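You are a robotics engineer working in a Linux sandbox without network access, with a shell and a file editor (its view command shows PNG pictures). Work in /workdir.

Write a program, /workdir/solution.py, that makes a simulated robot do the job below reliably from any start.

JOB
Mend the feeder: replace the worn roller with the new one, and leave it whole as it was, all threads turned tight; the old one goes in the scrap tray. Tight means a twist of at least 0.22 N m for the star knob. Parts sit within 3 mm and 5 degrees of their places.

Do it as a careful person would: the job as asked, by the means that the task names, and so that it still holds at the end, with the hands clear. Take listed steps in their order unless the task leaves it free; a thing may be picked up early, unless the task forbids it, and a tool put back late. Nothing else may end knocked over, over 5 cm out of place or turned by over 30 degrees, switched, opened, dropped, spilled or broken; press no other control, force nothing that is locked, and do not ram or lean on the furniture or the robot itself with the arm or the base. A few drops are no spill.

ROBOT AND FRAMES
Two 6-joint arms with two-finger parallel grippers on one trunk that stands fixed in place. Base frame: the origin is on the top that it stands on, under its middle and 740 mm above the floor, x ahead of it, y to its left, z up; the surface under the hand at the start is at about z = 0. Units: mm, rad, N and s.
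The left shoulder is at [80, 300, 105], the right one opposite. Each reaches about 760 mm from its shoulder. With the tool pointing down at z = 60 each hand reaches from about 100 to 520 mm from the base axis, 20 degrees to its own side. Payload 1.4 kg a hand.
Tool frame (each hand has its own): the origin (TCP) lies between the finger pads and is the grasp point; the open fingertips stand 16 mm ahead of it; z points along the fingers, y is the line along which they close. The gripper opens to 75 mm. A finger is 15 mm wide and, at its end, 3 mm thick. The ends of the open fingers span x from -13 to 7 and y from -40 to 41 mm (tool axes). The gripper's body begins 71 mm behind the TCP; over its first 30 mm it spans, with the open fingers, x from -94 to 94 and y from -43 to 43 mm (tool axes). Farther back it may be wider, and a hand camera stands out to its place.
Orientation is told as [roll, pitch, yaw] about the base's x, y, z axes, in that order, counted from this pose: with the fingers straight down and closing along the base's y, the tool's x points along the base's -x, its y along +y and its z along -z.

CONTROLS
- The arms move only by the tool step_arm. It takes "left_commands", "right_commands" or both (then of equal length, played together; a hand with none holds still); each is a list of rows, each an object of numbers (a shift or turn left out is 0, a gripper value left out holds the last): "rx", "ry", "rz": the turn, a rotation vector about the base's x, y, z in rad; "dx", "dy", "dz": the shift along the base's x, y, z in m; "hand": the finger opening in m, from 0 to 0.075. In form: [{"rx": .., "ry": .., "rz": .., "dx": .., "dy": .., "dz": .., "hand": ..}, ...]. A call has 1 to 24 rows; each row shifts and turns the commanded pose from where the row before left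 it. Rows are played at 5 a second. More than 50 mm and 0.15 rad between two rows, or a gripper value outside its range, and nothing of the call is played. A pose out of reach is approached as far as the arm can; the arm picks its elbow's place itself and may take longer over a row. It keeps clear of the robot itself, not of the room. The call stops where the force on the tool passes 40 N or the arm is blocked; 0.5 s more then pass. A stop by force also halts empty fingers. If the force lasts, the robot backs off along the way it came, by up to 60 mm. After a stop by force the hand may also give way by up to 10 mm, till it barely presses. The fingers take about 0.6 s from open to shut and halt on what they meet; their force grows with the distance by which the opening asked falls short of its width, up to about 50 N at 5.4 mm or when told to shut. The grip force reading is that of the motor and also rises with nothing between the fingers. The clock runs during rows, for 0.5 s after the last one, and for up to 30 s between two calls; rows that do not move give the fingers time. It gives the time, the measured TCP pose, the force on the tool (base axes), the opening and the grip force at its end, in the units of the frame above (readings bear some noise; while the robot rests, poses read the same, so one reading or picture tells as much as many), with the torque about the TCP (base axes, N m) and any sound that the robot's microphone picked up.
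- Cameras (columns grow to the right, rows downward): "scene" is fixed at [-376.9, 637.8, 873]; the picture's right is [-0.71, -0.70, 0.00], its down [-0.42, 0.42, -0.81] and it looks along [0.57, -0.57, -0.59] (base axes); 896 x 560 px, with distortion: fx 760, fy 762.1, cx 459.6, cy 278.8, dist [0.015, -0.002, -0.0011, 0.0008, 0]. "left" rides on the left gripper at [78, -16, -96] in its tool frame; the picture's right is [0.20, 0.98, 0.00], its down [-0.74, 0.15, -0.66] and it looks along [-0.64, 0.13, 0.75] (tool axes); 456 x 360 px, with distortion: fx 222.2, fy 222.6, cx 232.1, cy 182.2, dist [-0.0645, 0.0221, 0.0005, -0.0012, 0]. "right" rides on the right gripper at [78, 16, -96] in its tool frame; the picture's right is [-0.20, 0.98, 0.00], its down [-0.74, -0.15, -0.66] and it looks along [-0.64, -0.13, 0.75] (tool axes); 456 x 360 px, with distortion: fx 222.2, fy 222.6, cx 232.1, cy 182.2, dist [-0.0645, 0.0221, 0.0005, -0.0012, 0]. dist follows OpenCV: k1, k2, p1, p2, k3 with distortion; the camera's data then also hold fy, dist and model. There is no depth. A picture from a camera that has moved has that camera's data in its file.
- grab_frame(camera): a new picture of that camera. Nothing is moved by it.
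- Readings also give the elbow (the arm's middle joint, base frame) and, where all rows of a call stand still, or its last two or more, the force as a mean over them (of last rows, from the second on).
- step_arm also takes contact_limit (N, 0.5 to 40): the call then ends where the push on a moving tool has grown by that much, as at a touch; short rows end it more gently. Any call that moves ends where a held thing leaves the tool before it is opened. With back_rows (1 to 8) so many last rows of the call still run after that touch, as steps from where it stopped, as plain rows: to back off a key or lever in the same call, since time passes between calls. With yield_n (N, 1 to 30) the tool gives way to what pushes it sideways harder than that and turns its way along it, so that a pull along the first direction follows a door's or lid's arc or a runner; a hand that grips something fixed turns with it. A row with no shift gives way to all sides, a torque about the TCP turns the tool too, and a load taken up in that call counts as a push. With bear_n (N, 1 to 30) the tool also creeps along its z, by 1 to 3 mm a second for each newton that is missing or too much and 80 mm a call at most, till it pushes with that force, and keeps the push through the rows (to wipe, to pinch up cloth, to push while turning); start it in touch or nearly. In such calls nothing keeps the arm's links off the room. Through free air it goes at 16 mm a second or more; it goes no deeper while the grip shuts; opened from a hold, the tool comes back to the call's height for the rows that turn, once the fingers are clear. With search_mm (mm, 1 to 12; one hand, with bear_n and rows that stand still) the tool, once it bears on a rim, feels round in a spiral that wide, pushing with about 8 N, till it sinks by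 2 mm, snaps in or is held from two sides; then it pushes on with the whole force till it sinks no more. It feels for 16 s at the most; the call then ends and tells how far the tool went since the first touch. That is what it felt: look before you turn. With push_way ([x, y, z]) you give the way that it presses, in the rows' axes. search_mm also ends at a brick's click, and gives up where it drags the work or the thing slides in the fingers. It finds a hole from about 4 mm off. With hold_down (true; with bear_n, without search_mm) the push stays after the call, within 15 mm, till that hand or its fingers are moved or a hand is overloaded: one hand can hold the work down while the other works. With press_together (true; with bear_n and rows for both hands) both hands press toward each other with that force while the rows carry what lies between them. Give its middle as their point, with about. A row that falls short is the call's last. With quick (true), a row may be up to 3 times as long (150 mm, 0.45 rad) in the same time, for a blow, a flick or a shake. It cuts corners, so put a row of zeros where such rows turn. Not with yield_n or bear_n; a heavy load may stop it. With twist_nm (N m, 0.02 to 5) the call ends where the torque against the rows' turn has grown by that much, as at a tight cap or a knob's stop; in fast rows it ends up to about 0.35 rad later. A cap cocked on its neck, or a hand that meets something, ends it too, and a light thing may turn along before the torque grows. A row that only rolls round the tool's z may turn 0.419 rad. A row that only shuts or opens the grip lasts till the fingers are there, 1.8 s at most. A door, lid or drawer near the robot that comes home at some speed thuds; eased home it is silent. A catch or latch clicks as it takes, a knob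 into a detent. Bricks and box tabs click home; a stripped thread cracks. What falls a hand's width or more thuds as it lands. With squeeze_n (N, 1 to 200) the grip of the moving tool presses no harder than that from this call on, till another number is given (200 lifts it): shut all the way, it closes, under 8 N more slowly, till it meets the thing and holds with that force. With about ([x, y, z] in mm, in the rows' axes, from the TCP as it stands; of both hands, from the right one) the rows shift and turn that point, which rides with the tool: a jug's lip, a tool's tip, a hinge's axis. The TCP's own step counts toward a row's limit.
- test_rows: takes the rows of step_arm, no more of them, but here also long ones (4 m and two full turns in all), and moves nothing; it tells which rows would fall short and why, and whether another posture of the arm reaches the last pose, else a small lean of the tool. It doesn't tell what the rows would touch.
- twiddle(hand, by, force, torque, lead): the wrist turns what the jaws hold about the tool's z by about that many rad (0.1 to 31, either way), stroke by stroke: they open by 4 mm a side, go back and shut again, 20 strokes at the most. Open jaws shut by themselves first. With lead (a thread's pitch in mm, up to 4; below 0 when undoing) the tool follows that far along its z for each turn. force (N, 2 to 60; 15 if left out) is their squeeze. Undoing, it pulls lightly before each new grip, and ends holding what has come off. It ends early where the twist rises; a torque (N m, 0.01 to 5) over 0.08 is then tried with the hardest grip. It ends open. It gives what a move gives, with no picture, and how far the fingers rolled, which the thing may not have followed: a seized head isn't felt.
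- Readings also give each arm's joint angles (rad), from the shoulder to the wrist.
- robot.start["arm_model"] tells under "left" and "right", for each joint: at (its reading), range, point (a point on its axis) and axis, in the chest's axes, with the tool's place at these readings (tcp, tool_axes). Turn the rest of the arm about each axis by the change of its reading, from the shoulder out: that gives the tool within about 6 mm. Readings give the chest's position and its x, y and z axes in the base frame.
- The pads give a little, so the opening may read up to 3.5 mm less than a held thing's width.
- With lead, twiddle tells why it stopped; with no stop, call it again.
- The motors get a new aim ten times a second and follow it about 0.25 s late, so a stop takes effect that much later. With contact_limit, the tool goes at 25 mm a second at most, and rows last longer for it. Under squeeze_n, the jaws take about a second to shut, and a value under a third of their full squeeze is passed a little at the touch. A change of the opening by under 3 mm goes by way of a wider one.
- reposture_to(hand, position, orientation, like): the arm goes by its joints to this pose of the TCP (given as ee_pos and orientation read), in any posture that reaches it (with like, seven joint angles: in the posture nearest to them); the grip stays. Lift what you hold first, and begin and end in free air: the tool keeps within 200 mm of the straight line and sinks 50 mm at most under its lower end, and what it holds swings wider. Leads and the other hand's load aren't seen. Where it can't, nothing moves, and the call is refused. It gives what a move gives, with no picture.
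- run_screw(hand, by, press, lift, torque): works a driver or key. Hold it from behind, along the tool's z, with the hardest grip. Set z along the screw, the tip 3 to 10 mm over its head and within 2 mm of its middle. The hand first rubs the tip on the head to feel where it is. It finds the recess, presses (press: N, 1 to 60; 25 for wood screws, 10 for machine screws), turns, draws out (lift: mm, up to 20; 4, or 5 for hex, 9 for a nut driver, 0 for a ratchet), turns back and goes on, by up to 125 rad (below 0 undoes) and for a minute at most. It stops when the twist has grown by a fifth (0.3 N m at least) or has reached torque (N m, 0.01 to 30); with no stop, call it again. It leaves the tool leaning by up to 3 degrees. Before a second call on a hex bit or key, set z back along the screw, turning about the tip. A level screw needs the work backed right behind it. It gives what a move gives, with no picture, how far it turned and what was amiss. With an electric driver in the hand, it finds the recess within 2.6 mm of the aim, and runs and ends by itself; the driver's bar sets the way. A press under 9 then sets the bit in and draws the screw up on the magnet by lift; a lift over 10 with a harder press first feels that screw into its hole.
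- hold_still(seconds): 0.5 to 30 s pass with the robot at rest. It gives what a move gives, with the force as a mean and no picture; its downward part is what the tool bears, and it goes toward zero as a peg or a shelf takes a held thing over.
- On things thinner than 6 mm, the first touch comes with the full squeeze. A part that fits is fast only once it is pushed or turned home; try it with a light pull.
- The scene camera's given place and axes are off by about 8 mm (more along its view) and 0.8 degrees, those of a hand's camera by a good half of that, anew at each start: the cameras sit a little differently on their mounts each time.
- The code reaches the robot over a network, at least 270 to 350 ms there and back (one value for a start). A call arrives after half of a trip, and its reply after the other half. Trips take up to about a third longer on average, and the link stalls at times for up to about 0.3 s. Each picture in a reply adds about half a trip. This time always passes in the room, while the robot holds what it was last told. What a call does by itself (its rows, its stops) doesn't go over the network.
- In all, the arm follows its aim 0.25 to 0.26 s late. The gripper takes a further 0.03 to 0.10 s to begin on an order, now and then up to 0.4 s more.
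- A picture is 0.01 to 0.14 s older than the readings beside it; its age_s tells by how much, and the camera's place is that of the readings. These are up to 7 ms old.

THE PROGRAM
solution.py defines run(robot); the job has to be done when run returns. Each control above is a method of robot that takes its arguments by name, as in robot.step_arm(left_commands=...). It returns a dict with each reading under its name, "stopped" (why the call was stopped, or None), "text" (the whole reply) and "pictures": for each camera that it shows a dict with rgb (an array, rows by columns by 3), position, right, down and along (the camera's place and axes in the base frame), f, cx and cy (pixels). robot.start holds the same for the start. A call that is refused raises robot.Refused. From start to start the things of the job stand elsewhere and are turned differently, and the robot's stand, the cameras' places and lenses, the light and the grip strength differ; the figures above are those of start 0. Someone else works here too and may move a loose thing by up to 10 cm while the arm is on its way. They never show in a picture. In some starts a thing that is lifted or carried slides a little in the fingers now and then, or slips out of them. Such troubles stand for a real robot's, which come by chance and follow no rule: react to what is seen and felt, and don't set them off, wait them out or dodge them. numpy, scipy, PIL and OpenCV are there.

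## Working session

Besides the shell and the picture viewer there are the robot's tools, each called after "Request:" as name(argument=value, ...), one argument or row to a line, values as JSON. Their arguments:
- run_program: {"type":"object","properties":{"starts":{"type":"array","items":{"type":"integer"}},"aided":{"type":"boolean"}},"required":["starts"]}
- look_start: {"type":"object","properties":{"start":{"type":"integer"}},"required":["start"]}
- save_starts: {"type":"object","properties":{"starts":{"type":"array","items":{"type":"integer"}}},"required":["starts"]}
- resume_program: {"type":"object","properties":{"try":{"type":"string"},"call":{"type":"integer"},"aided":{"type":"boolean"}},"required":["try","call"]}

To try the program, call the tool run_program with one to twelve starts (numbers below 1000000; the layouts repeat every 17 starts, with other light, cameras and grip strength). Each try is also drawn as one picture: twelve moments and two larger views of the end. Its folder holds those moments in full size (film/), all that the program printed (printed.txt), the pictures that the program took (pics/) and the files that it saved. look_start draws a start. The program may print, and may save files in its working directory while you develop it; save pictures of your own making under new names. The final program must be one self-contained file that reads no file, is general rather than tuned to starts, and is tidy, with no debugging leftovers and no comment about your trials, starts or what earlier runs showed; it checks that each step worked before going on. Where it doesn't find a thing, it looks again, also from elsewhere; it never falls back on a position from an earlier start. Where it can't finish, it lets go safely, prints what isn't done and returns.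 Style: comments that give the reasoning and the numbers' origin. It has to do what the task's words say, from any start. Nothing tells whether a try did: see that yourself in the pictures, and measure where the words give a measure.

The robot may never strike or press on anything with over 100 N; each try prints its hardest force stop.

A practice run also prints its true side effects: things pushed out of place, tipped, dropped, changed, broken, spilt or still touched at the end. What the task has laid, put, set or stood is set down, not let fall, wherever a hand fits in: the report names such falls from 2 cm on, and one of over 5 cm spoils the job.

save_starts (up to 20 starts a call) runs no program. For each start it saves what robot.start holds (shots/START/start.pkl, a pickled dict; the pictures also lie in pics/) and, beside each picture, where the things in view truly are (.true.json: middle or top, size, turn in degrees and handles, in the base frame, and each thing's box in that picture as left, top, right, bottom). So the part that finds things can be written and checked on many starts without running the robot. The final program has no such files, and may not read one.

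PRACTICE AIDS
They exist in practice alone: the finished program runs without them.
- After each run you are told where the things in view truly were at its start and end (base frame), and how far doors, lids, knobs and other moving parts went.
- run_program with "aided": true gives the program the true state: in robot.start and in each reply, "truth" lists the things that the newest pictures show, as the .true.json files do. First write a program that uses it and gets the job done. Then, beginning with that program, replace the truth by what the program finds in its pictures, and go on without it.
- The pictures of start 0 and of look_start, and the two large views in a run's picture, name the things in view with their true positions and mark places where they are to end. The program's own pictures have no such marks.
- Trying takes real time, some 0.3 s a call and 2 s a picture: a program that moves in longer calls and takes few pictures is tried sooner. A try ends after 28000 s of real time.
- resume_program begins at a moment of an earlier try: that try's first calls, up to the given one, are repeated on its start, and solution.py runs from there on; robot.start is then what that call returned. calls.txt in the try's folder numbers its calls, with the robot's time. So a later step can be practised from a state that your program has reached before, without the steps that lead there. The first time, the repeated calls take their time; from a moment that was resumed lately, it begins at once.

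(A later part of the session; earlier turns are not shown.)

```bash
cd /workdir/dev; cat parts/70_scout.py
```

```text
# ---------------------------------------------------------------- moving about and looking

# Scores of a guess at a part's pose: right ones reach 0.4 to 0.9 in close pictures, wrong ones stay under 0.2.
SURE, LIKELY, FAINT = 0.28, 0.1, 0.03


class Scout:
    """Both arms and all cameras. Places count from the feeder: each camera is fitted to its outline."""

    def __init__(self, robot):
        self.link = Link(robot)
        self.arms = [Arm(self.link, side) for side in ("left", "right")]
        self.bench = Bench([arm.foot for arm in self.arms])
        self.first_views = {name: self.link.view(name, picture) for name, picture in robot.start["pictures"].items()}
        self.first_views["scene"].robot = self.own_parts()
        self.feeder_in_scene = None      # its place as the scene camera has it
        self.working = None

    # -- moving

    def travel(self, arm, goal, width=None):
        """Goes to a place above the goal. One arm works at a time; the other waits off to its side."""
        if self.working not in (None, arm):
            self.rest(self.working)
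        self.working = arm
        for _ in range(3):
            steps = self.bench.route(arm, goal, width)
            if steps is None:
                raise Trouble(f"the {arm.side} hand has no clear way to {np.round(goal[:3, 3])}")
            arm.anchor()
            if arm.drive(steps):
                return
            self.check_grip(arm)
            if not arm.fell_short:
                break
            if arm.too_near:
                away = (apply(arm.true(), arm.skin(arm.width()))[:, None] - self.bench.pillars).reshape(-1, 3) * [1, 1, 0]
                arm.move(shifted(arm.true(), 9 * unit(min(away, key=np.linalg.norm))))
        raise Trouble(f"the {arm.side} hand was stopped on its way")

    def rest(self, arm):
        heading = np.sign(arm.foot[1])
        self.travel(arm, tool_pose(arm.around(heading, 220, 175), heading))
        self.working = None

    def gaze(self, arm, place, swing=0.0, height=175):
        """Puts the hand's camera where it sees a place in the part of its picture that the fingers leave free."""
        side, distance = np.sign(arm.foot[1]), arm.distance(place)
        heading = side * np.clip(side * arm.heading(place), -1.4, 2.4)      # the hand cannot pass between foot and post
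        swing = np.copysign(max(abs(swing), min((200 - distance) / 70, 1.4)), swing)      # near the foot: from the side
        radius = np.clip(distance - 30 * np.cos(swing), 170, 350 + max(175 - height, 0))
        lean = np.clip(np.arctan2(distance - radius - 30, height + 65), 0, 0.6)
        self.travel(arm, arm.leaned(tool_pose(arm.around(heading, radius, height), heading + swing), lean),
                    None if arm.held else 75)

    # -- pictures

    def own_parts(self):
        return [item for arm in self.arms for item in arm.items() + arm.links()] + [POST]

    def scene(self):
        view = self.link.view("scene")
        view.robot = self.own_parts()
        return self.trued(view)

    def trued(self, view):
        """Shifts the scene camera by the error with which it sees the feeder."""
        if self.feeder_in_scene is not None:
            view.T = shifted(view.given, self.bench.frame.T[:3, 3] - self.feeder_in_scene)
        return view

    def look(self, arm, rough=False):
        """A picture from the hand, which also corrects what is known of the hand and of its load.
        view.fixed tells whether the feeder was made out in it."""
        view = self.link.view(arm.side)
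        self.check_grip(arm)
        view.fixed = self.bench.frame is not None and self.take_bearings(arm, view, rough)
        view.T = arm.true() @ arm.mount
        if arm.held:
            self.fit_held(arm, view)
        view.robot = self.own_parts()
        if arm.calibrated:
            self.bench.note(view, close=True)
        return view

    def take_bearings(self, arm, view, rough):
        rates = arm.settle_doubt()
        tool, spread, landmarks = arm.true(), rates @ arm.doubt @ rates.T, self.bench.landmarks()
        pivot, start = tool[:3, 3], np.zeros(6)

        def place_camera(twist):
            view.T = twist_pose(twist, pivot) @ tool @ arm.mount
            return self.bench.things() + arm.items(view.T @ inv(arm.mount))

        for _ in range(2 if rough else 0):
            # The apparent turn is shared out between a shift and a turn by how doubtful each of them is.
            turn = rough_turn(view, landmarks, place_camera(start), 80)
            sight = self.bench.frame.T[:3, 3] + 50 * UP - view.T[:3, 3]
            across = np.cross(sight, np.eye(3)).T / (sight @ sight)
            effect = np.hstack([across, np.eye(3) + across @ np.cross(np.eye(3), view.T[:3, 3] - pivot).T])
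            start = start + spread @ effect.T @ np.linalg.solve(effect @ spread @ effect.T, turn)
        for reaches in [(10, 8, 6, 4, 3, 2, 2)] if rough else [(5, 3, 2, 2), (10, 7, 5, 3, 2, 2)]:
            fit = align(view, landmarks, place_camera(start), pivot, spread, reaches, start, camera=True)
            fixed = fit.share > 0.55 and fit.count > 30
            if fixed:
                arm.learn(rates, twist_of(view.T @ inv(tool @ arm.mount), pivot), fit.info)
            if fixed or fit.count < 10:
                break
        return fixed

    def check_grip(self, arm):
        """The jaws are told to shut, so they close on whatever leaves them."""
        part = arm.held
        if part is None:
            return
        part.T = arm.true() @ arm.in_hand
        if arm.width() < arm.closed_to - 6:
            arm.held, part.state, part.fallen = None, "lost", True
            raise Trouble(f"the {part.name} slipped out of the fingers")

    def fit_held(self, arm, view):
        """Finds how the part lies in the fingers. It can slide in the pads' plane and turn in it."""
        tool, part = arm.true(), arm.held
        others = self.bench.things() + gripper_items(tool, arm.width())
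        axes = np.kron(np.eye(2), tool[:3, :3])

        def fitted(start, spread, reaches):
            item = Item("held", part.solids, tool @ twist_pose(start, GRIP_POINT) @ arm.settled_as)
            spread = axes @ np.diag(np.square(spread)) @ axes.T
            fit = align(view, [item], others + [item], apply(tool, GRIP_POINT), spread, reaches, step=1.5)
            return fit, inv(tool) @ item.T

        # The distance from the camera shows only in the outline's size, which glints falsify by 1 %. So
        # the part is kept near where it was, unless the picture plainly says that it has slid.
        fit, in_hand = fitted(np.zeros(6), [0.8, 0.4, 0.45, 0.002, 0.008, 0.01], (6, 4, 3, 2, 2))
        moved = np.linalg.norm(apply(in_hand, part.kind.middle) - apply(arm.settled_as, part.kind.middle))
        if fit.share < 0.6 or moved > 2.2:
            tries = [(fitted(np.array([x, 0, z, 0, turn, 0]), [3, 0.4, 3, 0.002, 0.03, 0.01], (8, 6, 4, 3, 2, 2)), turn)
                     for x, z in ((0, 0), (-6, 0), (6, 0), (0, 6), (-6, 6), (6, 6), (0, 12)) for turn in (-0.2, 0, 0.2)]
            (slid_fit, slid), _ = max(tries, key=lambda found: found[0][0].count * (1 - abs(found[1])))
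            if slid_fit.count >= (fit.count if moved > 2.2 else 1.3 * fit.count + 6) and slid_fit.share > 0.55:
                fit, in_hand, arm.settled_as = slid_fit, slid, slid
        arm.in_hand, part.T = in_hand, tool @ in_hand

    # -- getting to know the place

    def spot_feeder(self, view, levels=(0.0,)):
        T = feeder_in(view, levels)
        if T is not None:
            self.bench.set_feeder(upright(T[:3, 3] * [1, 1, 0], yaw_of(T)))
        return T

    def find_feeder(self):
        """Sends the arms to their sides and looks for the feeder: with the scene camera, else with the hands."""
        for arm in self.arms:
            arm.move(shifted(arm.true(), max(175 - arm.true()[2, 3], 0) * UP))      # the hands start lower than the knobs
            self.rest(arm)
        for view in (self.scene(), self.first_views["scene"]):
            T = self.spot_feeder(view, (0, -30, 30))
            if T is not None:
                self.feeder_in_scene = T[:3, 3]
                return
        for arm in self.arms:
            for heading in np.radians([0, -35, -70]) * np.sign(arm.foot[1]):
                self.gaze(arm, arm.around(heading, 320, 0))
                if self.spot_feeder(self.look(arm)) is not None:
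                    return
        raise Trouble("the feeder was not found")

    def calibrate(self, arm):
        """Fits the hand's camera to its fingers, then the arm's errors to the feeder, seen from three sides."""
        shots = [(self.first_views[arm.side], 75.0)]
        for swing in (0.0, 0.8, -0.8):
            for width in (30, 75):
                arm.grip(width)
                shots.append((self.link.view(arm.side), arm.width()))
            mount, share = fit_mount(shots, arm.mount, arm.side == "right")
            if share > 0.5:
                break
            self.gaze(arm, self.bench.frame.T[:3, 3], swing)      # another background for the black fingers
        arm.mount, views = mount, []
        for y, swing in ((0, 0.0), (70, 0.8), (-70, -0.8), (-70, 0.4), (70, -0.4), (0, 0.0), (0, 0.6), (0, -0.6)):
            self.gaze(arm, apply(self.bench.frame.T, [0, y, 0]), swing)
            view = self.look(arm, rough=len(views) < 1)
            if not view.fixed and not views and not any(other.calibrated for other in self.arms):
                self.spot_feeder(view)      # it is not where it seemed to be from afar
            views += [view] if view.fixed else []
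            if len(views) == 3:
                break
        if not views:
            raise Trouble(f"the {arm.side} hand's camera does not make out the feeder")
        arm.calibrated = True
        return views

    # -- the loose things

    def weigh(self, part, T, views, shift):
        """Fits a guess to the pictures. Gives how well their colours and edges bear it out, and the fitted
        pose. A wrong height shows in the second picture, since the guess may no longer shift there."""
        item, scores = Item(part.name, part.solids, T), []
        for view in views:
            others = self.bench.things(part) + view.robot
            fit = refine(view, item, others, (10, 7, 5, 3, 2, 2) if shift > 2 else (4, 3, 2), shift, 0.7)
            sight, match = judge(view, part.kind, item.T, others)
            scores.append(match * np.sqrt(fit.share * fit.least) if sight > 0.12 else 0.1)
            shift = min(shift, 1.5) if sight > 0.12 else shift
        return np.mean(scores), item.T

    def locate(self, part, views, least):
        """Whether the pictures show the part, wherever it has got to; if so, notes it there. One that has
        slipped may be back on its shaft, on the plate or the bar, or in the tray."""
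        bench, kind, last = self.bench, part.kind, None if part.T is None else part.kind.footing(part.T) * [1, 1, 0]
        levels = [0.0] + [TRAY_FLOOR] * (part.fallen or kind is WORN) + [PLATE_TOP, KNOB_SEAT] * part.fallen
        tops, found = bench.tops(part), [(*self.weigh(part, T, views, 0.7), T) for T in part.perches()] if part.fallen else []
        for view in views:
            others = bench.things(part) + view.robot
            for place in patches(view, kind, others, levels, last):
                if place[2] == 0 or abs(bench.at(tops, place) - place[2]) < 3.5:
                    found += [(*self.weigh(part, T, views, 5.0), None) for T in guesses(view, kind, others, place, 0.25)
                              if last is None or bench.bears(tops, kind, T)]

        def belief(guess):
            """The leaflet's drawings look like the parts, so it counts against a guess to be far from the last place."""
            far = 0 if last is None else min(max(np.linalg.norm(guess[1][:2, 3] - last[:2]) - 100, 0) / 1200, 0.25)
            return guess[0] - 0.03 * (tilt_of(guess[1]) > 0.3) - far

        if not found or belief(max(found, key=belief)) < least:
            return False
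        _, T, perch = max(found, key=belief)
        if perch is not None and np.isclose(perch[2, 3], part.seat[2, 3]):
            T = perch
        if kind is BAR and T[:3, 0] @ part.T[:3, 0] < 0:
            T = T @ upright((0, 0, 0), np.pi)
        part.T, part.state = T, "loose" if perch is None or kind is KNOB else "seated"
        return True

    def pictures_of(self, part, places, swings, height=175):
        arm = min(self.arms, key=lambda arm: abs(arm.distance(part.middle()) - 300) + 100 * (arm is not self.working))
        if not arm.calibrated:
            self.calibrate(arm)
        for place, swing in product(places, swings):
            self.gaze(arm, place, swing, height)
            yield self.look(arm)

    def inspect(self, part):
        """Only close pictures from two sides tell for sure how a part lies, and on what."""
        place = part.middle()
        views = list(self.pictures_of(part, [place], (0.8, -0.8), min(place[2] + 75 + part.kind.size[0], 175)))
        return self.locate(part, views, SURE)

    def inspect_bar(self, bar):
        """A bar that has fallen may lean on something or stand on its edge. That takes pictures from all round:
        of where it fell, and then of both halves of what those show."""
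        last, views = bar.T, list(self.pictures_of(bar, [bar.middle()], (1.2, 0, -1.2)))
        if self.locate(bar, views, SURE) and bar.state == "seated":
            return True
        bar.T, bar.state = last, "lost"
        T, _ = tumbled_bar(views, self.bench.things(), last)
        views += self.pictures_of(bar, apply(T, [[-80, 0, 0], [80, 0, 0]]), (-0.8, 0.8))
        T, votes = tumbled_bar(views, self.bench.things(), pose(last[:3, :3], T[:3, 3]))
        if (votes > 5).sum() >= 3:
            bar.T, bar.state = T, "loose"
        return bar.state == "loose"

    def lookouts(self, last):
        """Pictures of ever more of the bench: around the last place first, and now and then the scene's."""
        if self.working and last is not None:
            self.gaze(self.working, last)
            yield self.look(self.working)
        last = self.bench.frame.T[:3, 3] if last is None else last
        stations = [(arm, arm.around(heading, distance, 0)) for arm in self.arms
                    for heading in np.radians([-75, -50, -25, 0, 25, 50, 75]) for distance in (150, 360)]
        stations.sort(key=lambda station: np.linalg.norm(station[1] - last) + 150 * (station[0] is not self.working))
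        for count, (arm, place) in enumerate(stations):
            if count % 4 == 0:
                yield self.scene()
            if not arm.calibrated:
                self.calibrate(arm)
            self.gaze(arm, place, 0.01 * (-1) ** (count // 2))
            yield self.look(arm)

    def search(self, part, views=()):
        """Finds a part that is lost or has not been seen yet, in the pictures at hand or in new ones. At the
        start a plain sighting will do: the hand looks again before it grips."""
        last = part.T
        if last is None and any(self.locate(part, [view], SURE) and part.standing() for view in views):
            return
        part.T, part.state = last, "lost"
        if part.kind is BAR and (part.fallen or not part.standing()) and self.inspect_bar(part):
            return
        for view in chain(views, self.lookouts(None if last is None else part.middle())):
            if self.locate(part, [view], LIKELY) and self.inspect(part):
                return
            part.T, part.state = last, "lost"
        raise Trouble(f"the {part.name} was not found")

    def confirm(self, part, view, least=SURE):
        """Whether a close picture shows a loose part at its place; if so, corrects that."""
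        score, T = self.weigh(part, part.T, [view], 5.0)
        # A bar that has moved along by one or two of its holes still suits most of its old outline.
        rivals = [T @ pose(None, [x, 0, 0]) for x in (-117, -58, 58, 117) if part.kind is BAR]
        there = score > least and all(self.weigh(part, rival, [view], 5.0)[0] < score + 0.05 for rival in rivals)
        if there:
            part.T = T
        return there

    def track(self, arm, part):
        """The same with a new picture, but a part that is not seen there is searched for. A glint can hide it
        from one side: if it turns up at its place after all, the hand comes back and a faint likeness will do."""
        was, tool, width = part.T, arm.true(), None if arm.held else arm.width()
        view = self.look(arm)
        if self.confirm(part, view):
            return True
        self.search(part, [view])
        if part.state != "loose" or cdist(apply(was, part.kind.skin), apply(part.T, part.kind.skin)).min(1).max() > 7:
            return False
        part.T = was
        self.travel(arm, tool, width)
        self.confirm(part, self.look(arm), FAINT)
        return True
```

```bash
cd /workdir/dev; cat parts/80_handle.py
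```

```text
# ---------------------------------------------------------------- picking and placing

ANY_YAW = np.radians(np.arange(0, 360, 15))
GENTLY = {"contact_limit": 20}      # N; the joints' friction alone reads as up to 15
SLACK_GRIP, FULL_GRIP = 6, 200      # N; the first still carries a roller, the second lifts the limit
SLANTS = (0.78, 0.68, 0.35, 0.0, -0.3, -0.48, -0.58)      # beyond these leans the gripper's body meets the bench


class Target:
    """Where a part is to rest: the place, the yaws allowed, and the height up to which a shaft guides it. With
    tilt, it is let go tilted by that much; with lean, at whatever tilt it has when the tool leans by that much."""

    def __init__(self, place, yaws=ANY_YAW, guided=0.0, tilt=0.0, lean=None):
        self.place, self.yaws, self.guided, self.tilt, self.lean = place, yaws, guided, tilt, lean

    def poses(self, kind, hold):
        """The part's poses there, when the tool has this pose in the part's frame."""
        T = pose(rot([self.tilt, 0, 0])) if self.lean is None else tool_pose((0, 0, 0), 0, self.lean) @ inv(hold)
        T = kind.grounded(T) if tilt_of(T) else T
        return [upright(self.place, yaw) @ T for yaw in self.yaws]


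def seat_of(part):
    return Target(part.seat[:3, 3], [yaw_of(part.seat)] if part.kind is BAR else ANY_YAW, guided=part.entry + 4)


def hold_on(kind, turn, lean, back=0.0):
    """The tool's pose in a part's frame: turned about the part's axis, leaned, and drawn back."""
    return tool_pose([0, 0, kind.grip_height], turn, lean) @ pose(None, -GRIP_POINT - back * UP)


def opening_for(kind, hold):
    """The part's width between the fingers, and 9 mm on either side."""
    return min(np.ptp(kind.skin @ hold[:3, 1]) + 18, 75)


def outcome(kind, hold, lean):
    """The tilt that a part drops to when it is let go with the tool at a lean, plus the angle that it drops by."""
    tilt = tilt_of(tool_pose((0, 0, 0), 0, lean) @ inv(hold))
    tilt = tilt if kind is KNOB else min(tilt, np.pi - tilt)      # the other parts' ends are alike
    rest = min(kind.tilts, key=lambda rest: abs(rest - tilt))
    return rest + abs(rest - tilt)


def odd_holds(part):
    """(cost, hold) for the grips on a part at any slant, and on the bar also away from its middle."""
    kind, axis = part.kind, part.T[:3, 2]
    if kind is BAR:
        upper_side = pose(rot([-np.pi / 2, 0, 0]), [0, 2, 7]) if on_side(part.T) else np.eye(4)
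        return [(0.02 * back + 0.05 * abs(slant) + abs(x) / 200, shifted(upper_side, [x, 0, 0]) @ hold_on(BAR, turn, slant, back))
                for x, turn, slant, back in product(range(-120, 121, 20), (0, np.pi), SLANTS[1:6], (0, 3))]
    if abs(axis[2]) > 0.9:
        yaws = yaw_of(part.T) + np.arange(0, 6.28, max(kind.period, ANY_YAW[1]))
    else:
        yaws = np.arctan2(axis[1], axis[0]) + np.arange(0, 6.28, np.pi if kind is KNOB else np.pi / 2)
    middle = apply(part.T, kind.grip_height * UP if part.standing() else kind.skin.mean(0))
    return [(0.02 * back + 0.05 * abs(slant), inv(part.T) @ tool_pose(middle, yaw, slant) @ pose(None, -GRIP_POINT - back * UP))
            for yaw, slant, back in product(yaws, SLANTS, (0, 3, 6))]


def balanced(hold):
    """Whether a part can be lifted in a hold. The pads let the bar tip from 0.3 N m on; 60 mm off its middle make 0.18."""
    return abs(apply(hold, GRIP_POINT)[0]) < 61


class Handler(Scout):
    """Plans grips that suit both ends of a move, and carries parts."""

    # -- planning

    def best_pair(self, arm, kind, pairs, heights, guided, ahead):
        """Of (part's pose, hold) pairs, the one within reach and clear of other things at which the
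        wrist is rolled the least. The fingers must close on a level line and lean by 47 degrees at most.
        Planning ahead asks for more room, since the grip will not come out just as planned."""
        gap_left, room = (1.5, 0.06) if ahead else (-2.5, 0.025)

        def roll(tool):
            return abs(wrap(yaw_of(tool) - arm.heading(tool[:3, 3])))

        for T, hold in sorted(pairs, key=lambda pair: roll(pair[0] @ pair[1]) + np.pi * self.bench.mishaps(pair[0] @ pair[1])):
            tool = T @ hold
            if (tool[2, 2] < -0.68 and (abs(tool[2, 1]) < 0.2 or kind is BAR) and roll(tool) < 2.0 and arm.distance(T[:3, 3]) < 640
                    and self.bench.clearance(heights, apply(tool, arm.skin(opening_for(kind, hold)))) > gap_left
                    and all(arm.reaches(shifted(tool, rise * UP), room) for rise in {0, max(guided - T[2, 3], 0)})
                    and arm.let_near(tool)):
                return T, hold
        return None

    def resting_pose(self, arm, part, hold, target, heights, ahead=False):
        pairs = [(T, hold) for T in target.poses(part.kind, hold)]
        pair = self.best_pair(arm, part.kind, pairs, heights, target.guided, ahead)
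        return pair and pair[0]

    def plan(self, part, targets_for, arms, leans=None):
        """An arm and a hold that serve both where a standing part is and at one of that arm's targets."""
        kind, leans = part.kind, leans or (0, 0.09, 0.17, 0.26, 0.35, 0.45)      # a lean gains height
        guided = part.entry + 4 if part.state == "seated" else 0.0
        arms = sorted(arms, key=lambda arm: arm.distance(part.middle()))
        targets = {arm: targets_for(arm) for arm in arms}
        # A change of hands is worth it where it saves two steps of lean.
        options = sorted([(k + 1.5 * (arm is not self.working), arm, lean, back) for arm in arms
                          for k, lean in enumerate(leans) for back in (0, 3)], key=lambda option: option[0])
        for heights in (self.bench.heights(part, 6), self.bench.heights(part, 3)):
            for _, arm, lean, back in options:
                pairs = [(part.T, hold_on(kind, turn, lean, back)) for turn in np.arange(0, 6.28, max(kind.period, ANY_YAW[1]))]
                # The bar's two holds differ in where it can go without being swung round; the others' are all alike.
                groups = [[pair] for pair in pairs] if kind is BAR else [pairs]
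                pairs = [self.best_pair(arm, kind, group, heights, guided, True) for group in groups]
                for target, (_, hold) in product(targets[arm], filter(None, pairs)):
                    if self.resting_pose(arm, part, hold, target, heights, True) is not None:
                        return arm, hold
        return None

    def plan_awkward(self, part):
        """Any grip that gets a part out of a tight corner to a free place: at a slant, or off the bar's middle.
        A toppled part is let go with the tool leaning the other way. That turns it by up to 78 degrees, and it
        drops onto its end; where there is no room for that, it is laid across the arm's heading for next time."""
        kind, options = part.kind, []
        for cost, hold in odd_holds(part):
            tilt, last = min((outcome(kind, hold, lean), lean) for lean in SLANTS)
            options.append((cost + tilt * (kind is not BAR) + self.bench.mishaps(part.T @ hold), hold, last))
        spots = {arm: self.bench.spots(part, [arm])[:4] for arm in self.arms}
        for heights in (self.bench.heights(part, 3), self.bench.heights(part, 0)):
            for _, hold, last in sorted(options, key=lambda option: option[0]):
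                for arm in sorted(self.arms, key=lambda arm: arm is not self.working):
                    if self.best_pair(arm, kind, [(part.T, hold)], heights, 0.0, True):
                        targets = (self.sliding(part) if not balanced(hold) else
                                   self.parking(part, [arm]) if part.standing() or kind is BAR else
                                   self.slanted(arm, spots[arm], [last]))
                        if any(self.resting_pose(arm, part, hold, target, heights, True) is not None for target in targets):
                            return arm, hold
        return None

    @staticmethod
    def slanted(arm, spots, leans):
        """With the wrist rolled by 75 to 90 degrees, both leans are in reach all over the bench."""
        return [Target(place, arm.heading(place) + np.radians([75, -75, 90, -90]), lean=lean) for lean in leans for place, _ in spots]

    def sliding(self, part):
        return [Target(place, [yaw_of(part.T)], tilt=np.pi / 2 * on_side(part.T)) for place in self.bench.ways_out(part)]

    def parking(self, part, arms):
        """A bar on its edge topples once it leans by 24 degrees, so it is let go at 38."""
        spots = self.bench.spots(part, arms)
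        if part.kind is not BAR:
            return [Target(place) for place, _ in spots]
        tilts = np.radians([90 - 38, 90 + 38]) if on_side(part.T) else [0.0]
        return [Target(place, [yaw + turn], tilt=tilt) for turn in (0, np.pi) for place, yaw in spots for tilt in tilts]

    def fetch(self, part, targets_for, arms=None, leans=None):
        """Gets the part into a hand that can bring it to a target. Where no one grip does that, it is
        first stood up, or handed over on the bench."""
        for arm in self.arms:
            if arm.held:
                self.park(arm)
        for _ in range(8):
            if part.state == "lost":
                self.search(part)
            direct = part.standing() and self.plan(part, targets_for, arms or self.arms, leans)
            upright_plan = direct or part.standing() and self.plan(part, lambda arm: self.parking(part, self.arms), self.arms)
            arm, hold = upright_plan or self.plan_awkward(part) or (None, None)
            if arm is None and self.working is None:
                raise Trouble(f"no hand can get hold of the {part.name}")
            if arm is None:
                self.rest(self.working)      # it may be in the other hand's way
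            elif not arm.calibrated:
                self.calibrate(arm)      # its reach is known only then
            elif not balanced(hold):
                self.drag(arm, part, hold)
            else:
                self.take(arm, part, hold)
                if direct:
                    return arm
                self.park(arm, shared=True)
        raise Trouble(f"no grip on the {part.name} suits where it has to go")

    # -- doing

    def steer(self, arm, goal, within, lever=0.0):
        """Small moves till the tool is at the goal; a turn counts as the way it makes at the lever's end."""
        for _ in range(4):
            shift, turn = gap(arm.true(), goal)
            if np.linalg.norm(shift[:2]) + lever * abs(turn[2]) < within and abs(shift[2]) < 1.5:
                return True
            if not arm.move(goal):
                raise Trouble(f"the {arm.side} hand met something")
        return False

    def lower(self, arm, goal):
        if not arm.move(goal, **GENTLY):
            self.check_grip(arm)
            self.bench.met.append(goal)
            raise Trouble(f"the {arm.side} hand met something on its way down")

    def close_on(self, arm, part, hold):
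        """Shuts the fingers; the pads give, so they read up to 3.5 mm less than the part's width."""
        off = (inv(arm.true()) @ part.T - inv(hold))[:3, 3] * [1, 0, 1]      # the fingers centre it along y
        arm.grip(0)
        width = np.ptp(part.kind.skin @ hold[:3, 1])
        if not -6 < arm.width() - width < 5:
            part.state = "lost" if part.state == "loose" else part.state
            raise Trouble(f"the fingers closed to {arm.width():.0f} mm on the {part.name}")
        arm.hold(part, shifted(inv(hold), off), arm.width())

    def grasp(self, arm, part, hold):
        self.travel(arm, part.T @ hold, opening_for(part.kind, hold))
        if part.state != "loose":
            self.look(arm)
        elif not self.track(arm, part):
            raise Trouble(f"the {part.name} was not where it had been")
        self.lower(arm, shifted(part.T @ hold, 2 * UP))
        view = self.look(arm)
        if part.state == "loose":
            self.confirm(part, view)      # the fingers may hide too much of it by now
        self.steer(arm, part.T @ hold, 1.2, part.kind.size[0] / 2)
        self.close_on(arm, part, hold)

    def drag(self, arm, part, hold):
        """Slides the bar along the bench: gripped near its end and lifted, it would tip in the fingers."""
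        heights, targets = self.bench.heights(part, 0), self.sliding(part)
        self.grasp(arm, part, hold)
        poses = (self.resting_pose(arm, part, hold, target, heights) for target in targets)
        goal = next((T for T in poses if T is not None), part.T)
        arm.press(shifted(arm.true(), (goal - part.T)[:3, 3] * [1, 1, 0]), 10, **GENTLY)
        self.release(arm, "loose")
        self.travel(arm, arm.true())
        self.search(part)

    def ease(self, arm, z):
        """Moves a roller along its shaft to a height, in a slack grip. The wrist gives under a load, which
        can cock a roller till it locks; held so lightly, it rights itself."""
        try:
            arm.grip(0, squeeze_n=SLACK_GRIP)
            arm.press(shifted(arm.true(), (z - arm.held.T[2, 3]) * UP), **GENTLY)
        finally:
            arm.grip(0, squeeze_n=FULL_GRIP)
        self.look(arm)

    def lift(self, arm, z):
        """Draws the held part straight up to a height; False if it holds on."""
        part = arm.held
        top = shifted(arm.true(), (z - part.T[2, 3]) * UP)
        lifted = arm.press(top, 15, contact_limit=30)
        self.check_grip(arm)
        if not lifted and part.deep_on_shaft():
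            self.ease(arm, part.entry)
            lifted = arm.press(top, 15, contact_limit=30)
            self.check_grip(arm)
        return lifted

    def take(self, arm, part, hold):
        state = part.state
        self.grasp(arm, part, hold)
        was = part.T
        lifted = self.lift(arm, max(part.entry + 5 if state == "seated" else 0, was[2, 3] + 20))
        if not lifted or part.T[2, 3] < was[2, 3] + 5:
            arm.press(was @ inv(arm.in_hand), **GENTLY)
            self.release(arm, "seated" if part.kind is KNOB and was[2, 3] > KNOB_SEAT + 4 else state)      # on its thread still
            part.T = was
            raise Trouble(f"the {part.name} is stuck")
        self.look(arm)

    def release(self, arm, state):
        """Takes the push off first, or the open hand would spring down."""
        part, hold = arm.held, inv(arm.in_hand)
        self.check_grip(arm)
        arm.press(arm.true())
        arm.grip(opening_for(part.kind, hold))
        arm.held, part.state = None, state

    def carry(self, arm, targets):
        """Goes above the first target that suits the grip; gives it, and the part's pose there."""
        part, hold = arm.held, inv(arm.in_hand)
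        for heights in (self.bench.heights(part, margin) for margin in (12, 6, 3, 0)):
            for target in targets:
                T = self.resting_pose(arm, part, hold, target, heights)
                if T is not None and self.bench.route(arm, T @ hold, None):
                    self.travel(arm, T @ hold)
                    return target, T
        raise Trouble(f"the {part.name} cannot be brought to its place with this grip")

    def put(self, arm, T):
        """Lowers the part to rest at T. The last 5 mm lie beyond it: they allow for errors of height."""
        part = arm.held
        self.lower(arm, shifted(T, 8 * UP) @ inv(arm.in_hand))
        arm.press(shifted(T, -5 * UP) @ inv(arm.in_hand), **GENTLY)
        self.check_grip(arm)
        if part.T[2, 3] > T[2, 3] + 6:
            self.bench.met.append(T @ inv(arm.in_hand))
            raise Trouble(f"the {part.name} does not come down to rest")
        self.release(arm, "loose")
        part.T, part.fallen = shifted(T, (part.T[:3, 3] - T[:3, 3]) * [1, 1, 0]), False
        self.travel(arm, arm.true())
        if tilt_of(T) > 0.01:
            self.search(part)      # it has dropped to some rest
        else:
            self.track(arm, part)

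    def set_down(self, arm, targets):
        part = arm.held
        for _ in range(3):
            target, T = self.carry(arm, targets)
            self.look(arm)
            if self.bench.fits(self.bench.elbow_room(part), part.kind, target.place, yaw_of(T), gap=18):
                return self.put(arm, T)
            targets = [other for other in targets if np.linalg.norm(other.place - target.place) > 60]
        raise Trouble(f"there is no free place for the {part.name}")

    def park(self, arm, shared=False):
        """Sets the held part down at a free place; shared prefers one that both arms reach."""
        part, hold = arm.held, inv(arm.in_hand)
        targets = (self.parking(part, self.arms) if shared else []) + self.parking(part, [arm])
        if part.kind is not BAR:
            leans = sorted(SLANTS, key=lambda lean: outcome(part.kind, hold, lean))
            targets += self.slanted(arm, self.bench.spots(part, [arm])[:5], leans)
        self.set_down(arm, targets)

    def line_up(self, arm, T):
        """Holds the part 3 mm over its shaft or stud, till a picture shows it on the axis."""
        part = arm.held
        over = shifted(T, (part.entry + 3 - T[2, 3]) * UP)
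        for _ in range(5):
            view = self.look(arm)
            if np.linalg.norm(rotvec(arm.in_hand[:3, :3].T @ arm.taken_as[:3, :3])) > 0.07:
                raise Trouble(f"the {part.name} has turned in the fingers")
            shift, turn = gap(part.T, over)
            miss = np.linalg.norm(shift[:2]) + part.kind.size[0] / 2 * abs(turn[2])
            if view.fixed and miss < 1.2 and abs(shift[2]) < 2:
                break
            self.steer(arm, over @ inv(arm.in_hand), 0.9, part.kind.size[0] / 2)
        arm.anchor()

    def feel_around(self, arm, T):
        """Pushes toward T along a spiral 3 mm wide, twisting a little for the bar's two ends. Friction holds
        the part off its command, so the spiral is shifted by as much as it stands off the axis."""
        centre = shifted(T, np.clip((T - arm.true() @ arm.in_hand)[:3, 3], -3, 3) * [1, 1, 0])
        twists = [np.r_[3 * np.sqrt(k / 23) * rot(0.9 * k * UP)[:, 0], 0.012 * np.sin(0.55 * k) * UP] for k in range(1, 24)]
        poses = [twist_pose(twist, T[:3, 3]) @ centre for twist in twists] + [T]
        arm.drive([(arm.as_read(part_at @ inv(arm.in_hand)), None) for part_at in poses])

    def push_to(self, arm, T, z, beyond):
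        """Pushes the part down its axis to a height, feeling around if it stops short. The arm is a
        spring of 0.8 N/mm, so the way beyond sets the force."""
        part, goal = arm.held, shifted(T, (z - beyond - T[2, 3]) * UP)
        arm.press(goal @ inv(arm.in_hand), **GENTLY)
        self.check_grip(arm)
        if part.T[2, 3] > z + 2.5 and not part.deep_on_shaft():
            self.feel_around(arm, shifted(T, (max(z - beyond, part.T[2, 3] - 10) - T[2, 3]) * UP))
            arm.press(goal @ inv(arm.in_hand), **GENTLY)
            self.check_grip(arm)
        for _ in range(2):
            if part.T[2, 3] > z + 2.5 and part.deep_on_shaft():
                self.ease(arm, z - beyond)
        return part.T[2, 3] <= z + 2.5

    def insert(self, arm):
        """Slides the held part down its shaft or studs onto its seat, and lets go of it there."""
        part = arm.held
        _, T = self.carry(arm, [seat_of(part)])
        for _ in range(3):
            self.line_up(arm, T)
            if self.push_to(arm, T, part.entry - 6, 2) and self.push_to(arm, T, T[2, 3], 6):
                self.release(arm, "seated")
                part.T, part.fallen = T, False
                return
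            self.lift(arm, part.entry + 8)
        raise Trouble(f"the {part.name} does not go onto its seat")
```

```bash
cd /workdir/dev; cat parts/85_knob.py parts/90_job.py
```

```text
# ---------------------------------------------------------------- the star knobs

LOBE = np.pi / 3
# Openings (mm): clear of the lobes (38 across); 20 N on the flats between them (32.5 across); full force.
CLEAR, LIGHT, FIRM = 48, 30, 0
FAST, SLOW = np.radians(18), np.radians(7.5)      # a row's turn
TIGHT = 0.36      # N m over the wrist's own friction: the 0.22 that is asked for, and room for the reading's errors


class Winder:
    """Turns a knob on its stud with one hand, stroke by stroke. Yaws count from the arm's heading and
    stay within +-half; over 0 undoes. The hand follows the thread's pitch."""

    def __init__(self, arm, knob, lean, half):
        self.arm, self.knob, self.lean, self.half = arm, knob, lean, half
        self.heading, self.hold = arm.heading(knob.seat[:3, 3]), hold_on(KNOB, 0, lean)

    def knob_at(self, yaw, z):
        return upright(np.r_[self.knob.seat[:2, 3], z], self.heading + yaw)

    def height(self):
        return self.knob.T[2, 3]

    def yaw(self):
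        return wrap(yaw_of(self.arm.true()) - self.heading)

    def feasible(self):
        """The pads put up with 2 degrees of lean in a stroke; a knob that is put on does not."""
        return (self.arm.reaches(self.knob_at(0.45, STUD_TOP + 4) @ self.hold, 0.07) and
                all(self.arm.reaches(self.knob_at(yaw, THREAD_TOP) @ self.hold, spare=0.035)
                    for yaw in np.linspace(-self.half, self.half, 5)))

    def sweep(self, start, end, pace, width, pitch=0.0):
        count = int(np.ceil(abs(end - start) / pace - 0.05))
        return [(self.arm.as_read(self.knob_at(yaw, self.height() + pitch * (yaw - start) / (2 * np.pi)) @ self.hold), width)
                for yaw in np.linspace(start, end, max(count, 1) + 1)[1:]]

    def turned(self, start):
        """Books the turn that the knob has made with the fingers."""
        end = self.yaw()
        self.knob.T = self.knob_at(end, self.height() + PITCH * (end - start) / (2 * np.pi))

    def stroke(self, way, width, pace, **stop):
        """Opens, swings back to the farthest pair of flats, shuts and turns. False if it was stopped."""
        now, flats = self.yaw(), wrap(yaw_of(self.knob.T) - self.heading)
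        start = flats - way * LOBE * np.floor((way * flats + self.half) / LOBE + 0.15)
        back = self.sweep(now, start, np.radians(22.5), CLEAR)
        # The arm trails its rows by 0.25 s: two rows at rest let it arrive, two more let the fingers shut.
        regrip = self.sweep(now, now, pace, CLEAR) + back + back[-1:] * 2 + [(back[-1][0], width)] * 2
        turn = self.sweep(start, way * self.half, pace, width, PITCH)
        if len(regrip + turn) > 24:
            self.arm.drive(regrip, quick=True)
            regrip = []
        done = self.arm.drive(regrip + turn, quick=True, **stop)
        if self.arm.width() < 26:
            raise Trouble(f"the fingers missed the {self.knob.name}")
        self.turned(start)
        return done

    def pulls_off(self):
        """A pull of 16 mm, about 13 N: on the thread the hand rises by 1 or 2 mm, else nearly all the way."""
        before = self.arm.true()
        self.arm.press(shifted(before, 16 * UP), 8)
        if self.arm.true()[2, 3] - before[2, 3] > 5:
            return True
        self.arm.press(before, 16)
        return False

    def twist(self):
        return self.arm.get("ft_torque")[2]

    def wring(self, goal):
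        """Goes on in steps of 5 degrees (about 0.1 N m each) till the twist reads the goal."""
        start = yaw = self.yaw()
        while self.twist() < goal and yaw > max(-self.half - 0.3, start - 0.9):
            yaw -= np.radians(5)
            self.arm.drive(self.sweep(yaw, yaw, SLOW, FIRM) * 3)
        self.turned(start)
        return self.twist() >= goal


class Fitter(Handler):
    """Takes the knobs off and puts them on."""

    def winder(self, knob):
        """The nearest arm that can turn the knob, with the longest stroke and the least lean."""
        for arm in sorted(self.arms, key=lambda arm: arm.distance(knob.seat[:3, 3])):
            for half, lean in [(half, lean) for half in np.radians([90, 60, 30]) for lean in (0, 0.09, 0.17, 0.26, 0.35)]:
                winder = Winder(arm, knob, lean, half)
                if winder.feasible():
                    if arm.calibrated:
                        return winder
                    self.calibrate(arm)      # its reach is known only then
                    return self.winder(knob)
        raise Trouble(f"no hand can turn the {knob.name}")

    def sight_knob(self, winder):
        """Finds how the lobes stand, and how high the knob is on its stud."""
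        arm, knob = winder.arm, winder.knob
        view, others, best = self.look(arm), self.bench.things(knob) + arm.items(), (0.3, knob.T)
        for turn in (0, LOBE / 3, -LOBE / 3):
            trial = Item(knob.name, knob.solids, knob.T @ upright((0, 0, 0), turn))
            fit = refine(view, trial, others, (5, 4, 3, 2), shift=0.5, rise=1.0, turn=0.3)
            best = max(best, (fit.share, trial.T), key=lambda found: found[0])
        knob.T = winder.knob_at(yaw_of(best[1]) - winder.heading, knob.T[2, 3])
        return best[1][2, 3]

    def straddle(self, winder, way):
        """Brings the open fingers down beside the knob, at the start of a stroke."""
        goal = winder.knob_at(-way * (winder.half - 0.3), winder.height()) @ winder.hold
        self.travel(winder.arm, goal, CLEAR + 6)
        self.look(winder.arm)
        self.lower(winder.arm, goal)
        self.sight_knob(winder)
        self.steer(winder.arm, goal, 1.2)

    def wind(self, winder, way, width, pace, **stop):
        done = winder.stroke(way, width, pace, **stop)
        if winder.arm.width() > 33.8:      # the pads lie on the lobes, so the knob's turn is not the hand's
            self.sight_knob(winder)
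        return done

    def unscrew(self, knob):
        """Ends with the knob in the hand. From 0.6 turns before the thread's end each stroke ends in a pull."""
        winder = self.winder(knob)
        arm, per_stroke = winder.arm, PITCH * winder.half / np.pi
        self.straddle(winder, 1)
        self.wind(winder, 1, FIRM, 1.6 * SLOW)
        while winder.height() < THREAD_TOP + 4 * PITCH:
            near_end = winder.height() + per_stroke > THREAD_TOP - 1.0 * PITCH
            self.wind(winder, 1, FIRM if near_end else LIGHT, FAST)
            in_hand, width = inv(arm.true()) @ knob.T, arm.width()
            if near_end and winder.pulls_off():
                arm.hold(knob, pose(in_hand[:3, :3], inv(winder.hold)[:3, 3]), width)
                self.look(arm)
                return
        raise Trouble(f"the {knob.name} does not come off")

    def start_thread(self, winder):
        """Sets the held knob on the stud and turns it in under a light push, till a pull cannot lift it."""
        arm, knob = winder.arm, winder.knob
        _, T = self.carry(arm, [self.stud(winder)])
        for attempt in range(3):
            self.line_up(arm, T)
            pushed = shifted(T, (THREAD_TOP - 5 - T[2, 3]) * UP)
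            arm.press(pushed @ inv(arm.in_hand), 3)
            if attempt:
                self.feel_around(arm, pushed)
            start = winder.yaw()
            arm.drive([(arm.as_read(pushed @ upright((0, 0, 0), -turn) @ inv(arm.in_hand)), None)
                       for turn in np.arange(SLOW, start + winder.half + 0.01, SLOW)], twist_nm=0.25)
            self.check_grip(arm)
            if not winder.pulls_off():
                arm.held, knob.state = None, "seated"
                knob.T = winder.knob_at(yaw_of(knob.T) - winder.heading,
                                        THREAD_TOP - 0.4 + PITCH * (winder.yaw() - start) / (2 * np.pi))
                return
            self.travel(arm, T @ inv(arm.in_hand))
        raise Trouble(f"the {knob.name} does not take the thread")

    @staticmethod
    def stud(winder):
        return Target(winder.knob.seat[:3, 3], winder.heading + 0.45 + LOBE * np.arange(6), guided=STUD_TOP + 4)

    def screw_on(self, knob):
        winder = self.winder(knob)
        arm, per_stroke, friction = winder.arm, PITCH * winder.half / np.pi, [0.07]
        if knob.state == "seated":
            self.straddle(winder, -1)
        else:
            self.fetch(knob, lambda arm: [self.stud(winder)], [arm], [winder.lean])
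            self.start_thread(winder)
        while winder.height() > KNOB_SEAT - 3 * PITCH:
            # A fast stroke would overrun the stop on torque, so the last 0.3 turns and more are slow.
            if winder.height() - per_stroke > KNOB_SEAT + 0.3 * PITCH:
                free = self.wind(winder, -1, LIGHT, FAST, twist_nm=0.3)
            else:
                free = self.wind(winder, -1, FIRM, SLOW, twist_nm=0.2)
            if free and winder.twist() < np.median(friction) + 0.2:
                friction.append(winder.twist())
            elif winder.wring(np.median(friction) + TIGHT):
                arm.press(arm.true())
                arm.grip(CLEAR + 6)
                knob.T = shifted(knob.T, max(KNOB_SEAT - winder.height(), 0) * UP)
                if max(winder.height(), self.sight_knob(winder)) < KNOB_SEAT + 2:
                    return
                self.unscrew(knob)
                raise Trouble(f"the {knob.name} jammed before it met the bar")
        raise Trouble(f"the {knob.name} does not get tight")


# ---------------------------------------------------------------- the job

class Job(Fitter):

    def __init__(self, robot):
        super().__init__(robot)
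        self.new, self.tray = Part("new roller", ROLLER, stops=ROLLER_STOPS), Part("scrap tray", TRAY)
        self.worn = self.collar = None

    def survey(self):
        """Finds the feeder, its worn roller, the new one, the tray, and the bare bench between them."""
        bench = self.bench
        if bench.frame is None:
            self.find_feeder()
        arm = min(self.arms, key=lambda arm: arm.distance(bench.frame.T[:3, 3]))
        arm.doubt_feeder(bench.frame.T, 0.06)
        views = self.calibrate(arm)
        shaft = self.worn_shaft(views)
        # The scene camera put the feeder up to 40 mm off. The arm has measured by how much.
        motion = arm.shed_error()
        bench.set_feeder(motion @ bench.frame.T)
        self.collar, self.new.seat = bench.collars[shaft], bench.rollers[shaft].seat
        self.worn = bench.parts[shaft] = Part("worn roller", WORN, self.new.seat, ROLLER_STOPS)
        bench.parts += [self.new, self.tray]
        for view in views:
            view.T = motion @ view.T
            for item in view.robot:
                item.T = motion @ item.T
        views += [self.scene(), self.trued(self.first_views["scene"])]
        for view in views:
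            bench.note(view, close=False)
        for part in (self.new, self.tray):
            if part.state == "lost":
                self.search(part, views)

    def worn_shaft(self, views):
        """The sound rollers are blue; the worn one is not."""
        blue = [[] for _ in SHAFTS]
        for view in views:
            pixels, _ = cells(view, 2)
            _, seen, pairs = cast(view, self.bench.things() + view.robot, pixels)
            for values, roller in zip(blue, self.bench.rollers):
                values += list(suits(sample(view.colour, pixels[seen == pairs.index((roller, roller.solids[0]))]), "blue"))
        shares = np.array([np.mean(values) if len(values) > 20 else np.nan for values in blue])
        if (shares < 0.3).sum() != 1:
            raise Trouble("the worn roller cannot be told from the others")
        return int(np.nanargmin(shares))

    def holder(self):
        return next((arm for arm in self.arms if arm.held), None)

    def take_off(self, part):
        """Off the feeder and onto a free place of the bench. What falls on the way is picked up again."""
        for _ in range(8):
            if part.state == "lost":
                self.search(part)
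            elif part.state == "held":
                self.park(self.holder())
            elif part.state == "seated" and part.kind is KNOB:
                self.unscrew(part)
            elif part.state == "seated" or part.fallen:
                self.fetch(part, lambda arm: self.parking(part, [arm]))
            else:
                return
        raise Trouble(f"the {part.name} does not stay where it is put")

    def in_tray(self, _arm=None):
        """Places on the tray's floor that leave room for the fingers, the middle first."""
        return [Target(apply(self.tray.T, [x, y, TRAY_FLOOR])) for x, y in ((0, 0), (18, 18), (18, -18), (-18, 18), (-18, -18))]

    def scrapped(self):
        return (self.worn.state == self.tray.state == "loose"
                and np.abs(apply(inv(self.tray.T), self.worn.middle())[:2]).max() < 50)

    def scrap(self, part):
        for thing in (self.tray, part):
            if thing.state == "lost":
                self.search(thing)
        if self.scrapped():
            return
        arm = self.fetch(part, self.in_tray)
        for _ in range(4):
            _, T = self.carry(arm, self.in_tray())
            was = self.tray.T
            if self.track(arm, self.tray):
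                self.put(arm, shifted(T, (self.tray.T - was)[:3, 3] * [1, 1, 0]))
                break
        if not self.scrapped():
            raise Trouble("the worn roller is not seen in the tray")

    def put_on(self, part):
        if part.state == "lost":
            self.search(part)
        if part.kind is KNOB:
            self.screw_on(part)
        elif not part.home():
            self.insert(self.fetch(part, lambda arm: [seat_of(part)]))

    def let_loose(self):
        """After a trouble: notes what has left the fingers, and opens those that are shut on something fixed."""
        for arm in self.arms:
            try:
                if arm.held:
                    self.check_grip(arm)
            except Trouble as trouble:
                print(trouble)
            if not arm.held and arm.width() < 70 and (arm.width() < 5 or arm.get("finger_force") > 5):
                arm.press(arm.true())
                arm.grip(max(arm.width() + 18, CLEAR))

    def see_through(self, step, *parts):
        """Each step goes on from whatever state it finds, so after a trouble it is simply begun again."""
        for tries_left in range(5, -1, -1):
            try:
                return step(*parts)
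            except (Trouble, ArithmeticError, ValueError, cv2.error) as trouble:      # the last three: a fit without data
                print(trouble)
                self.let_loose()
                if not tries_left:
                    raise Trouble(trouble) from None

    def withdraw(self):
        """Sets down what is still held and takes the hands away."""
        if self.holder():
            self.see_through(lambda: self.holder() and self.park(self.holder()))
        if self.working:
            self.see_through(self.rest, self.working)

    def steps(self):
        knobs, bar = self.bench.knobs[::-1], self.bench.bar
        steps = [(f"take off the {part.name}", self.take_off, part) for part in knobs + [bar, self.collar]]
        steps.append(("put the worn roller in the scrap tray", self.scrap, self.worn))
        return steps + [(f"put on the {part.name}", self.put_on, part) for part in [self.new, self.collar, bar] + knobs[::-1]]


def run(robot):
    job, left = Job(robot), [("mend the feeder", None, None)]
    try:
        job.see_through(job.survey)
        left = job.steps()
        while left:
            job.see_through(*left[0][1:])
            print("done:", left.pop(0)[0])
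    except Trouble as trouble:
        print(f"giving up, as {trouble}; not done:", ", ".join(text for text, _, _ in left))
    try:
        job.withdraw()
    except Trouble as trouble:
        print("the hands are not clear:", trouble)
```

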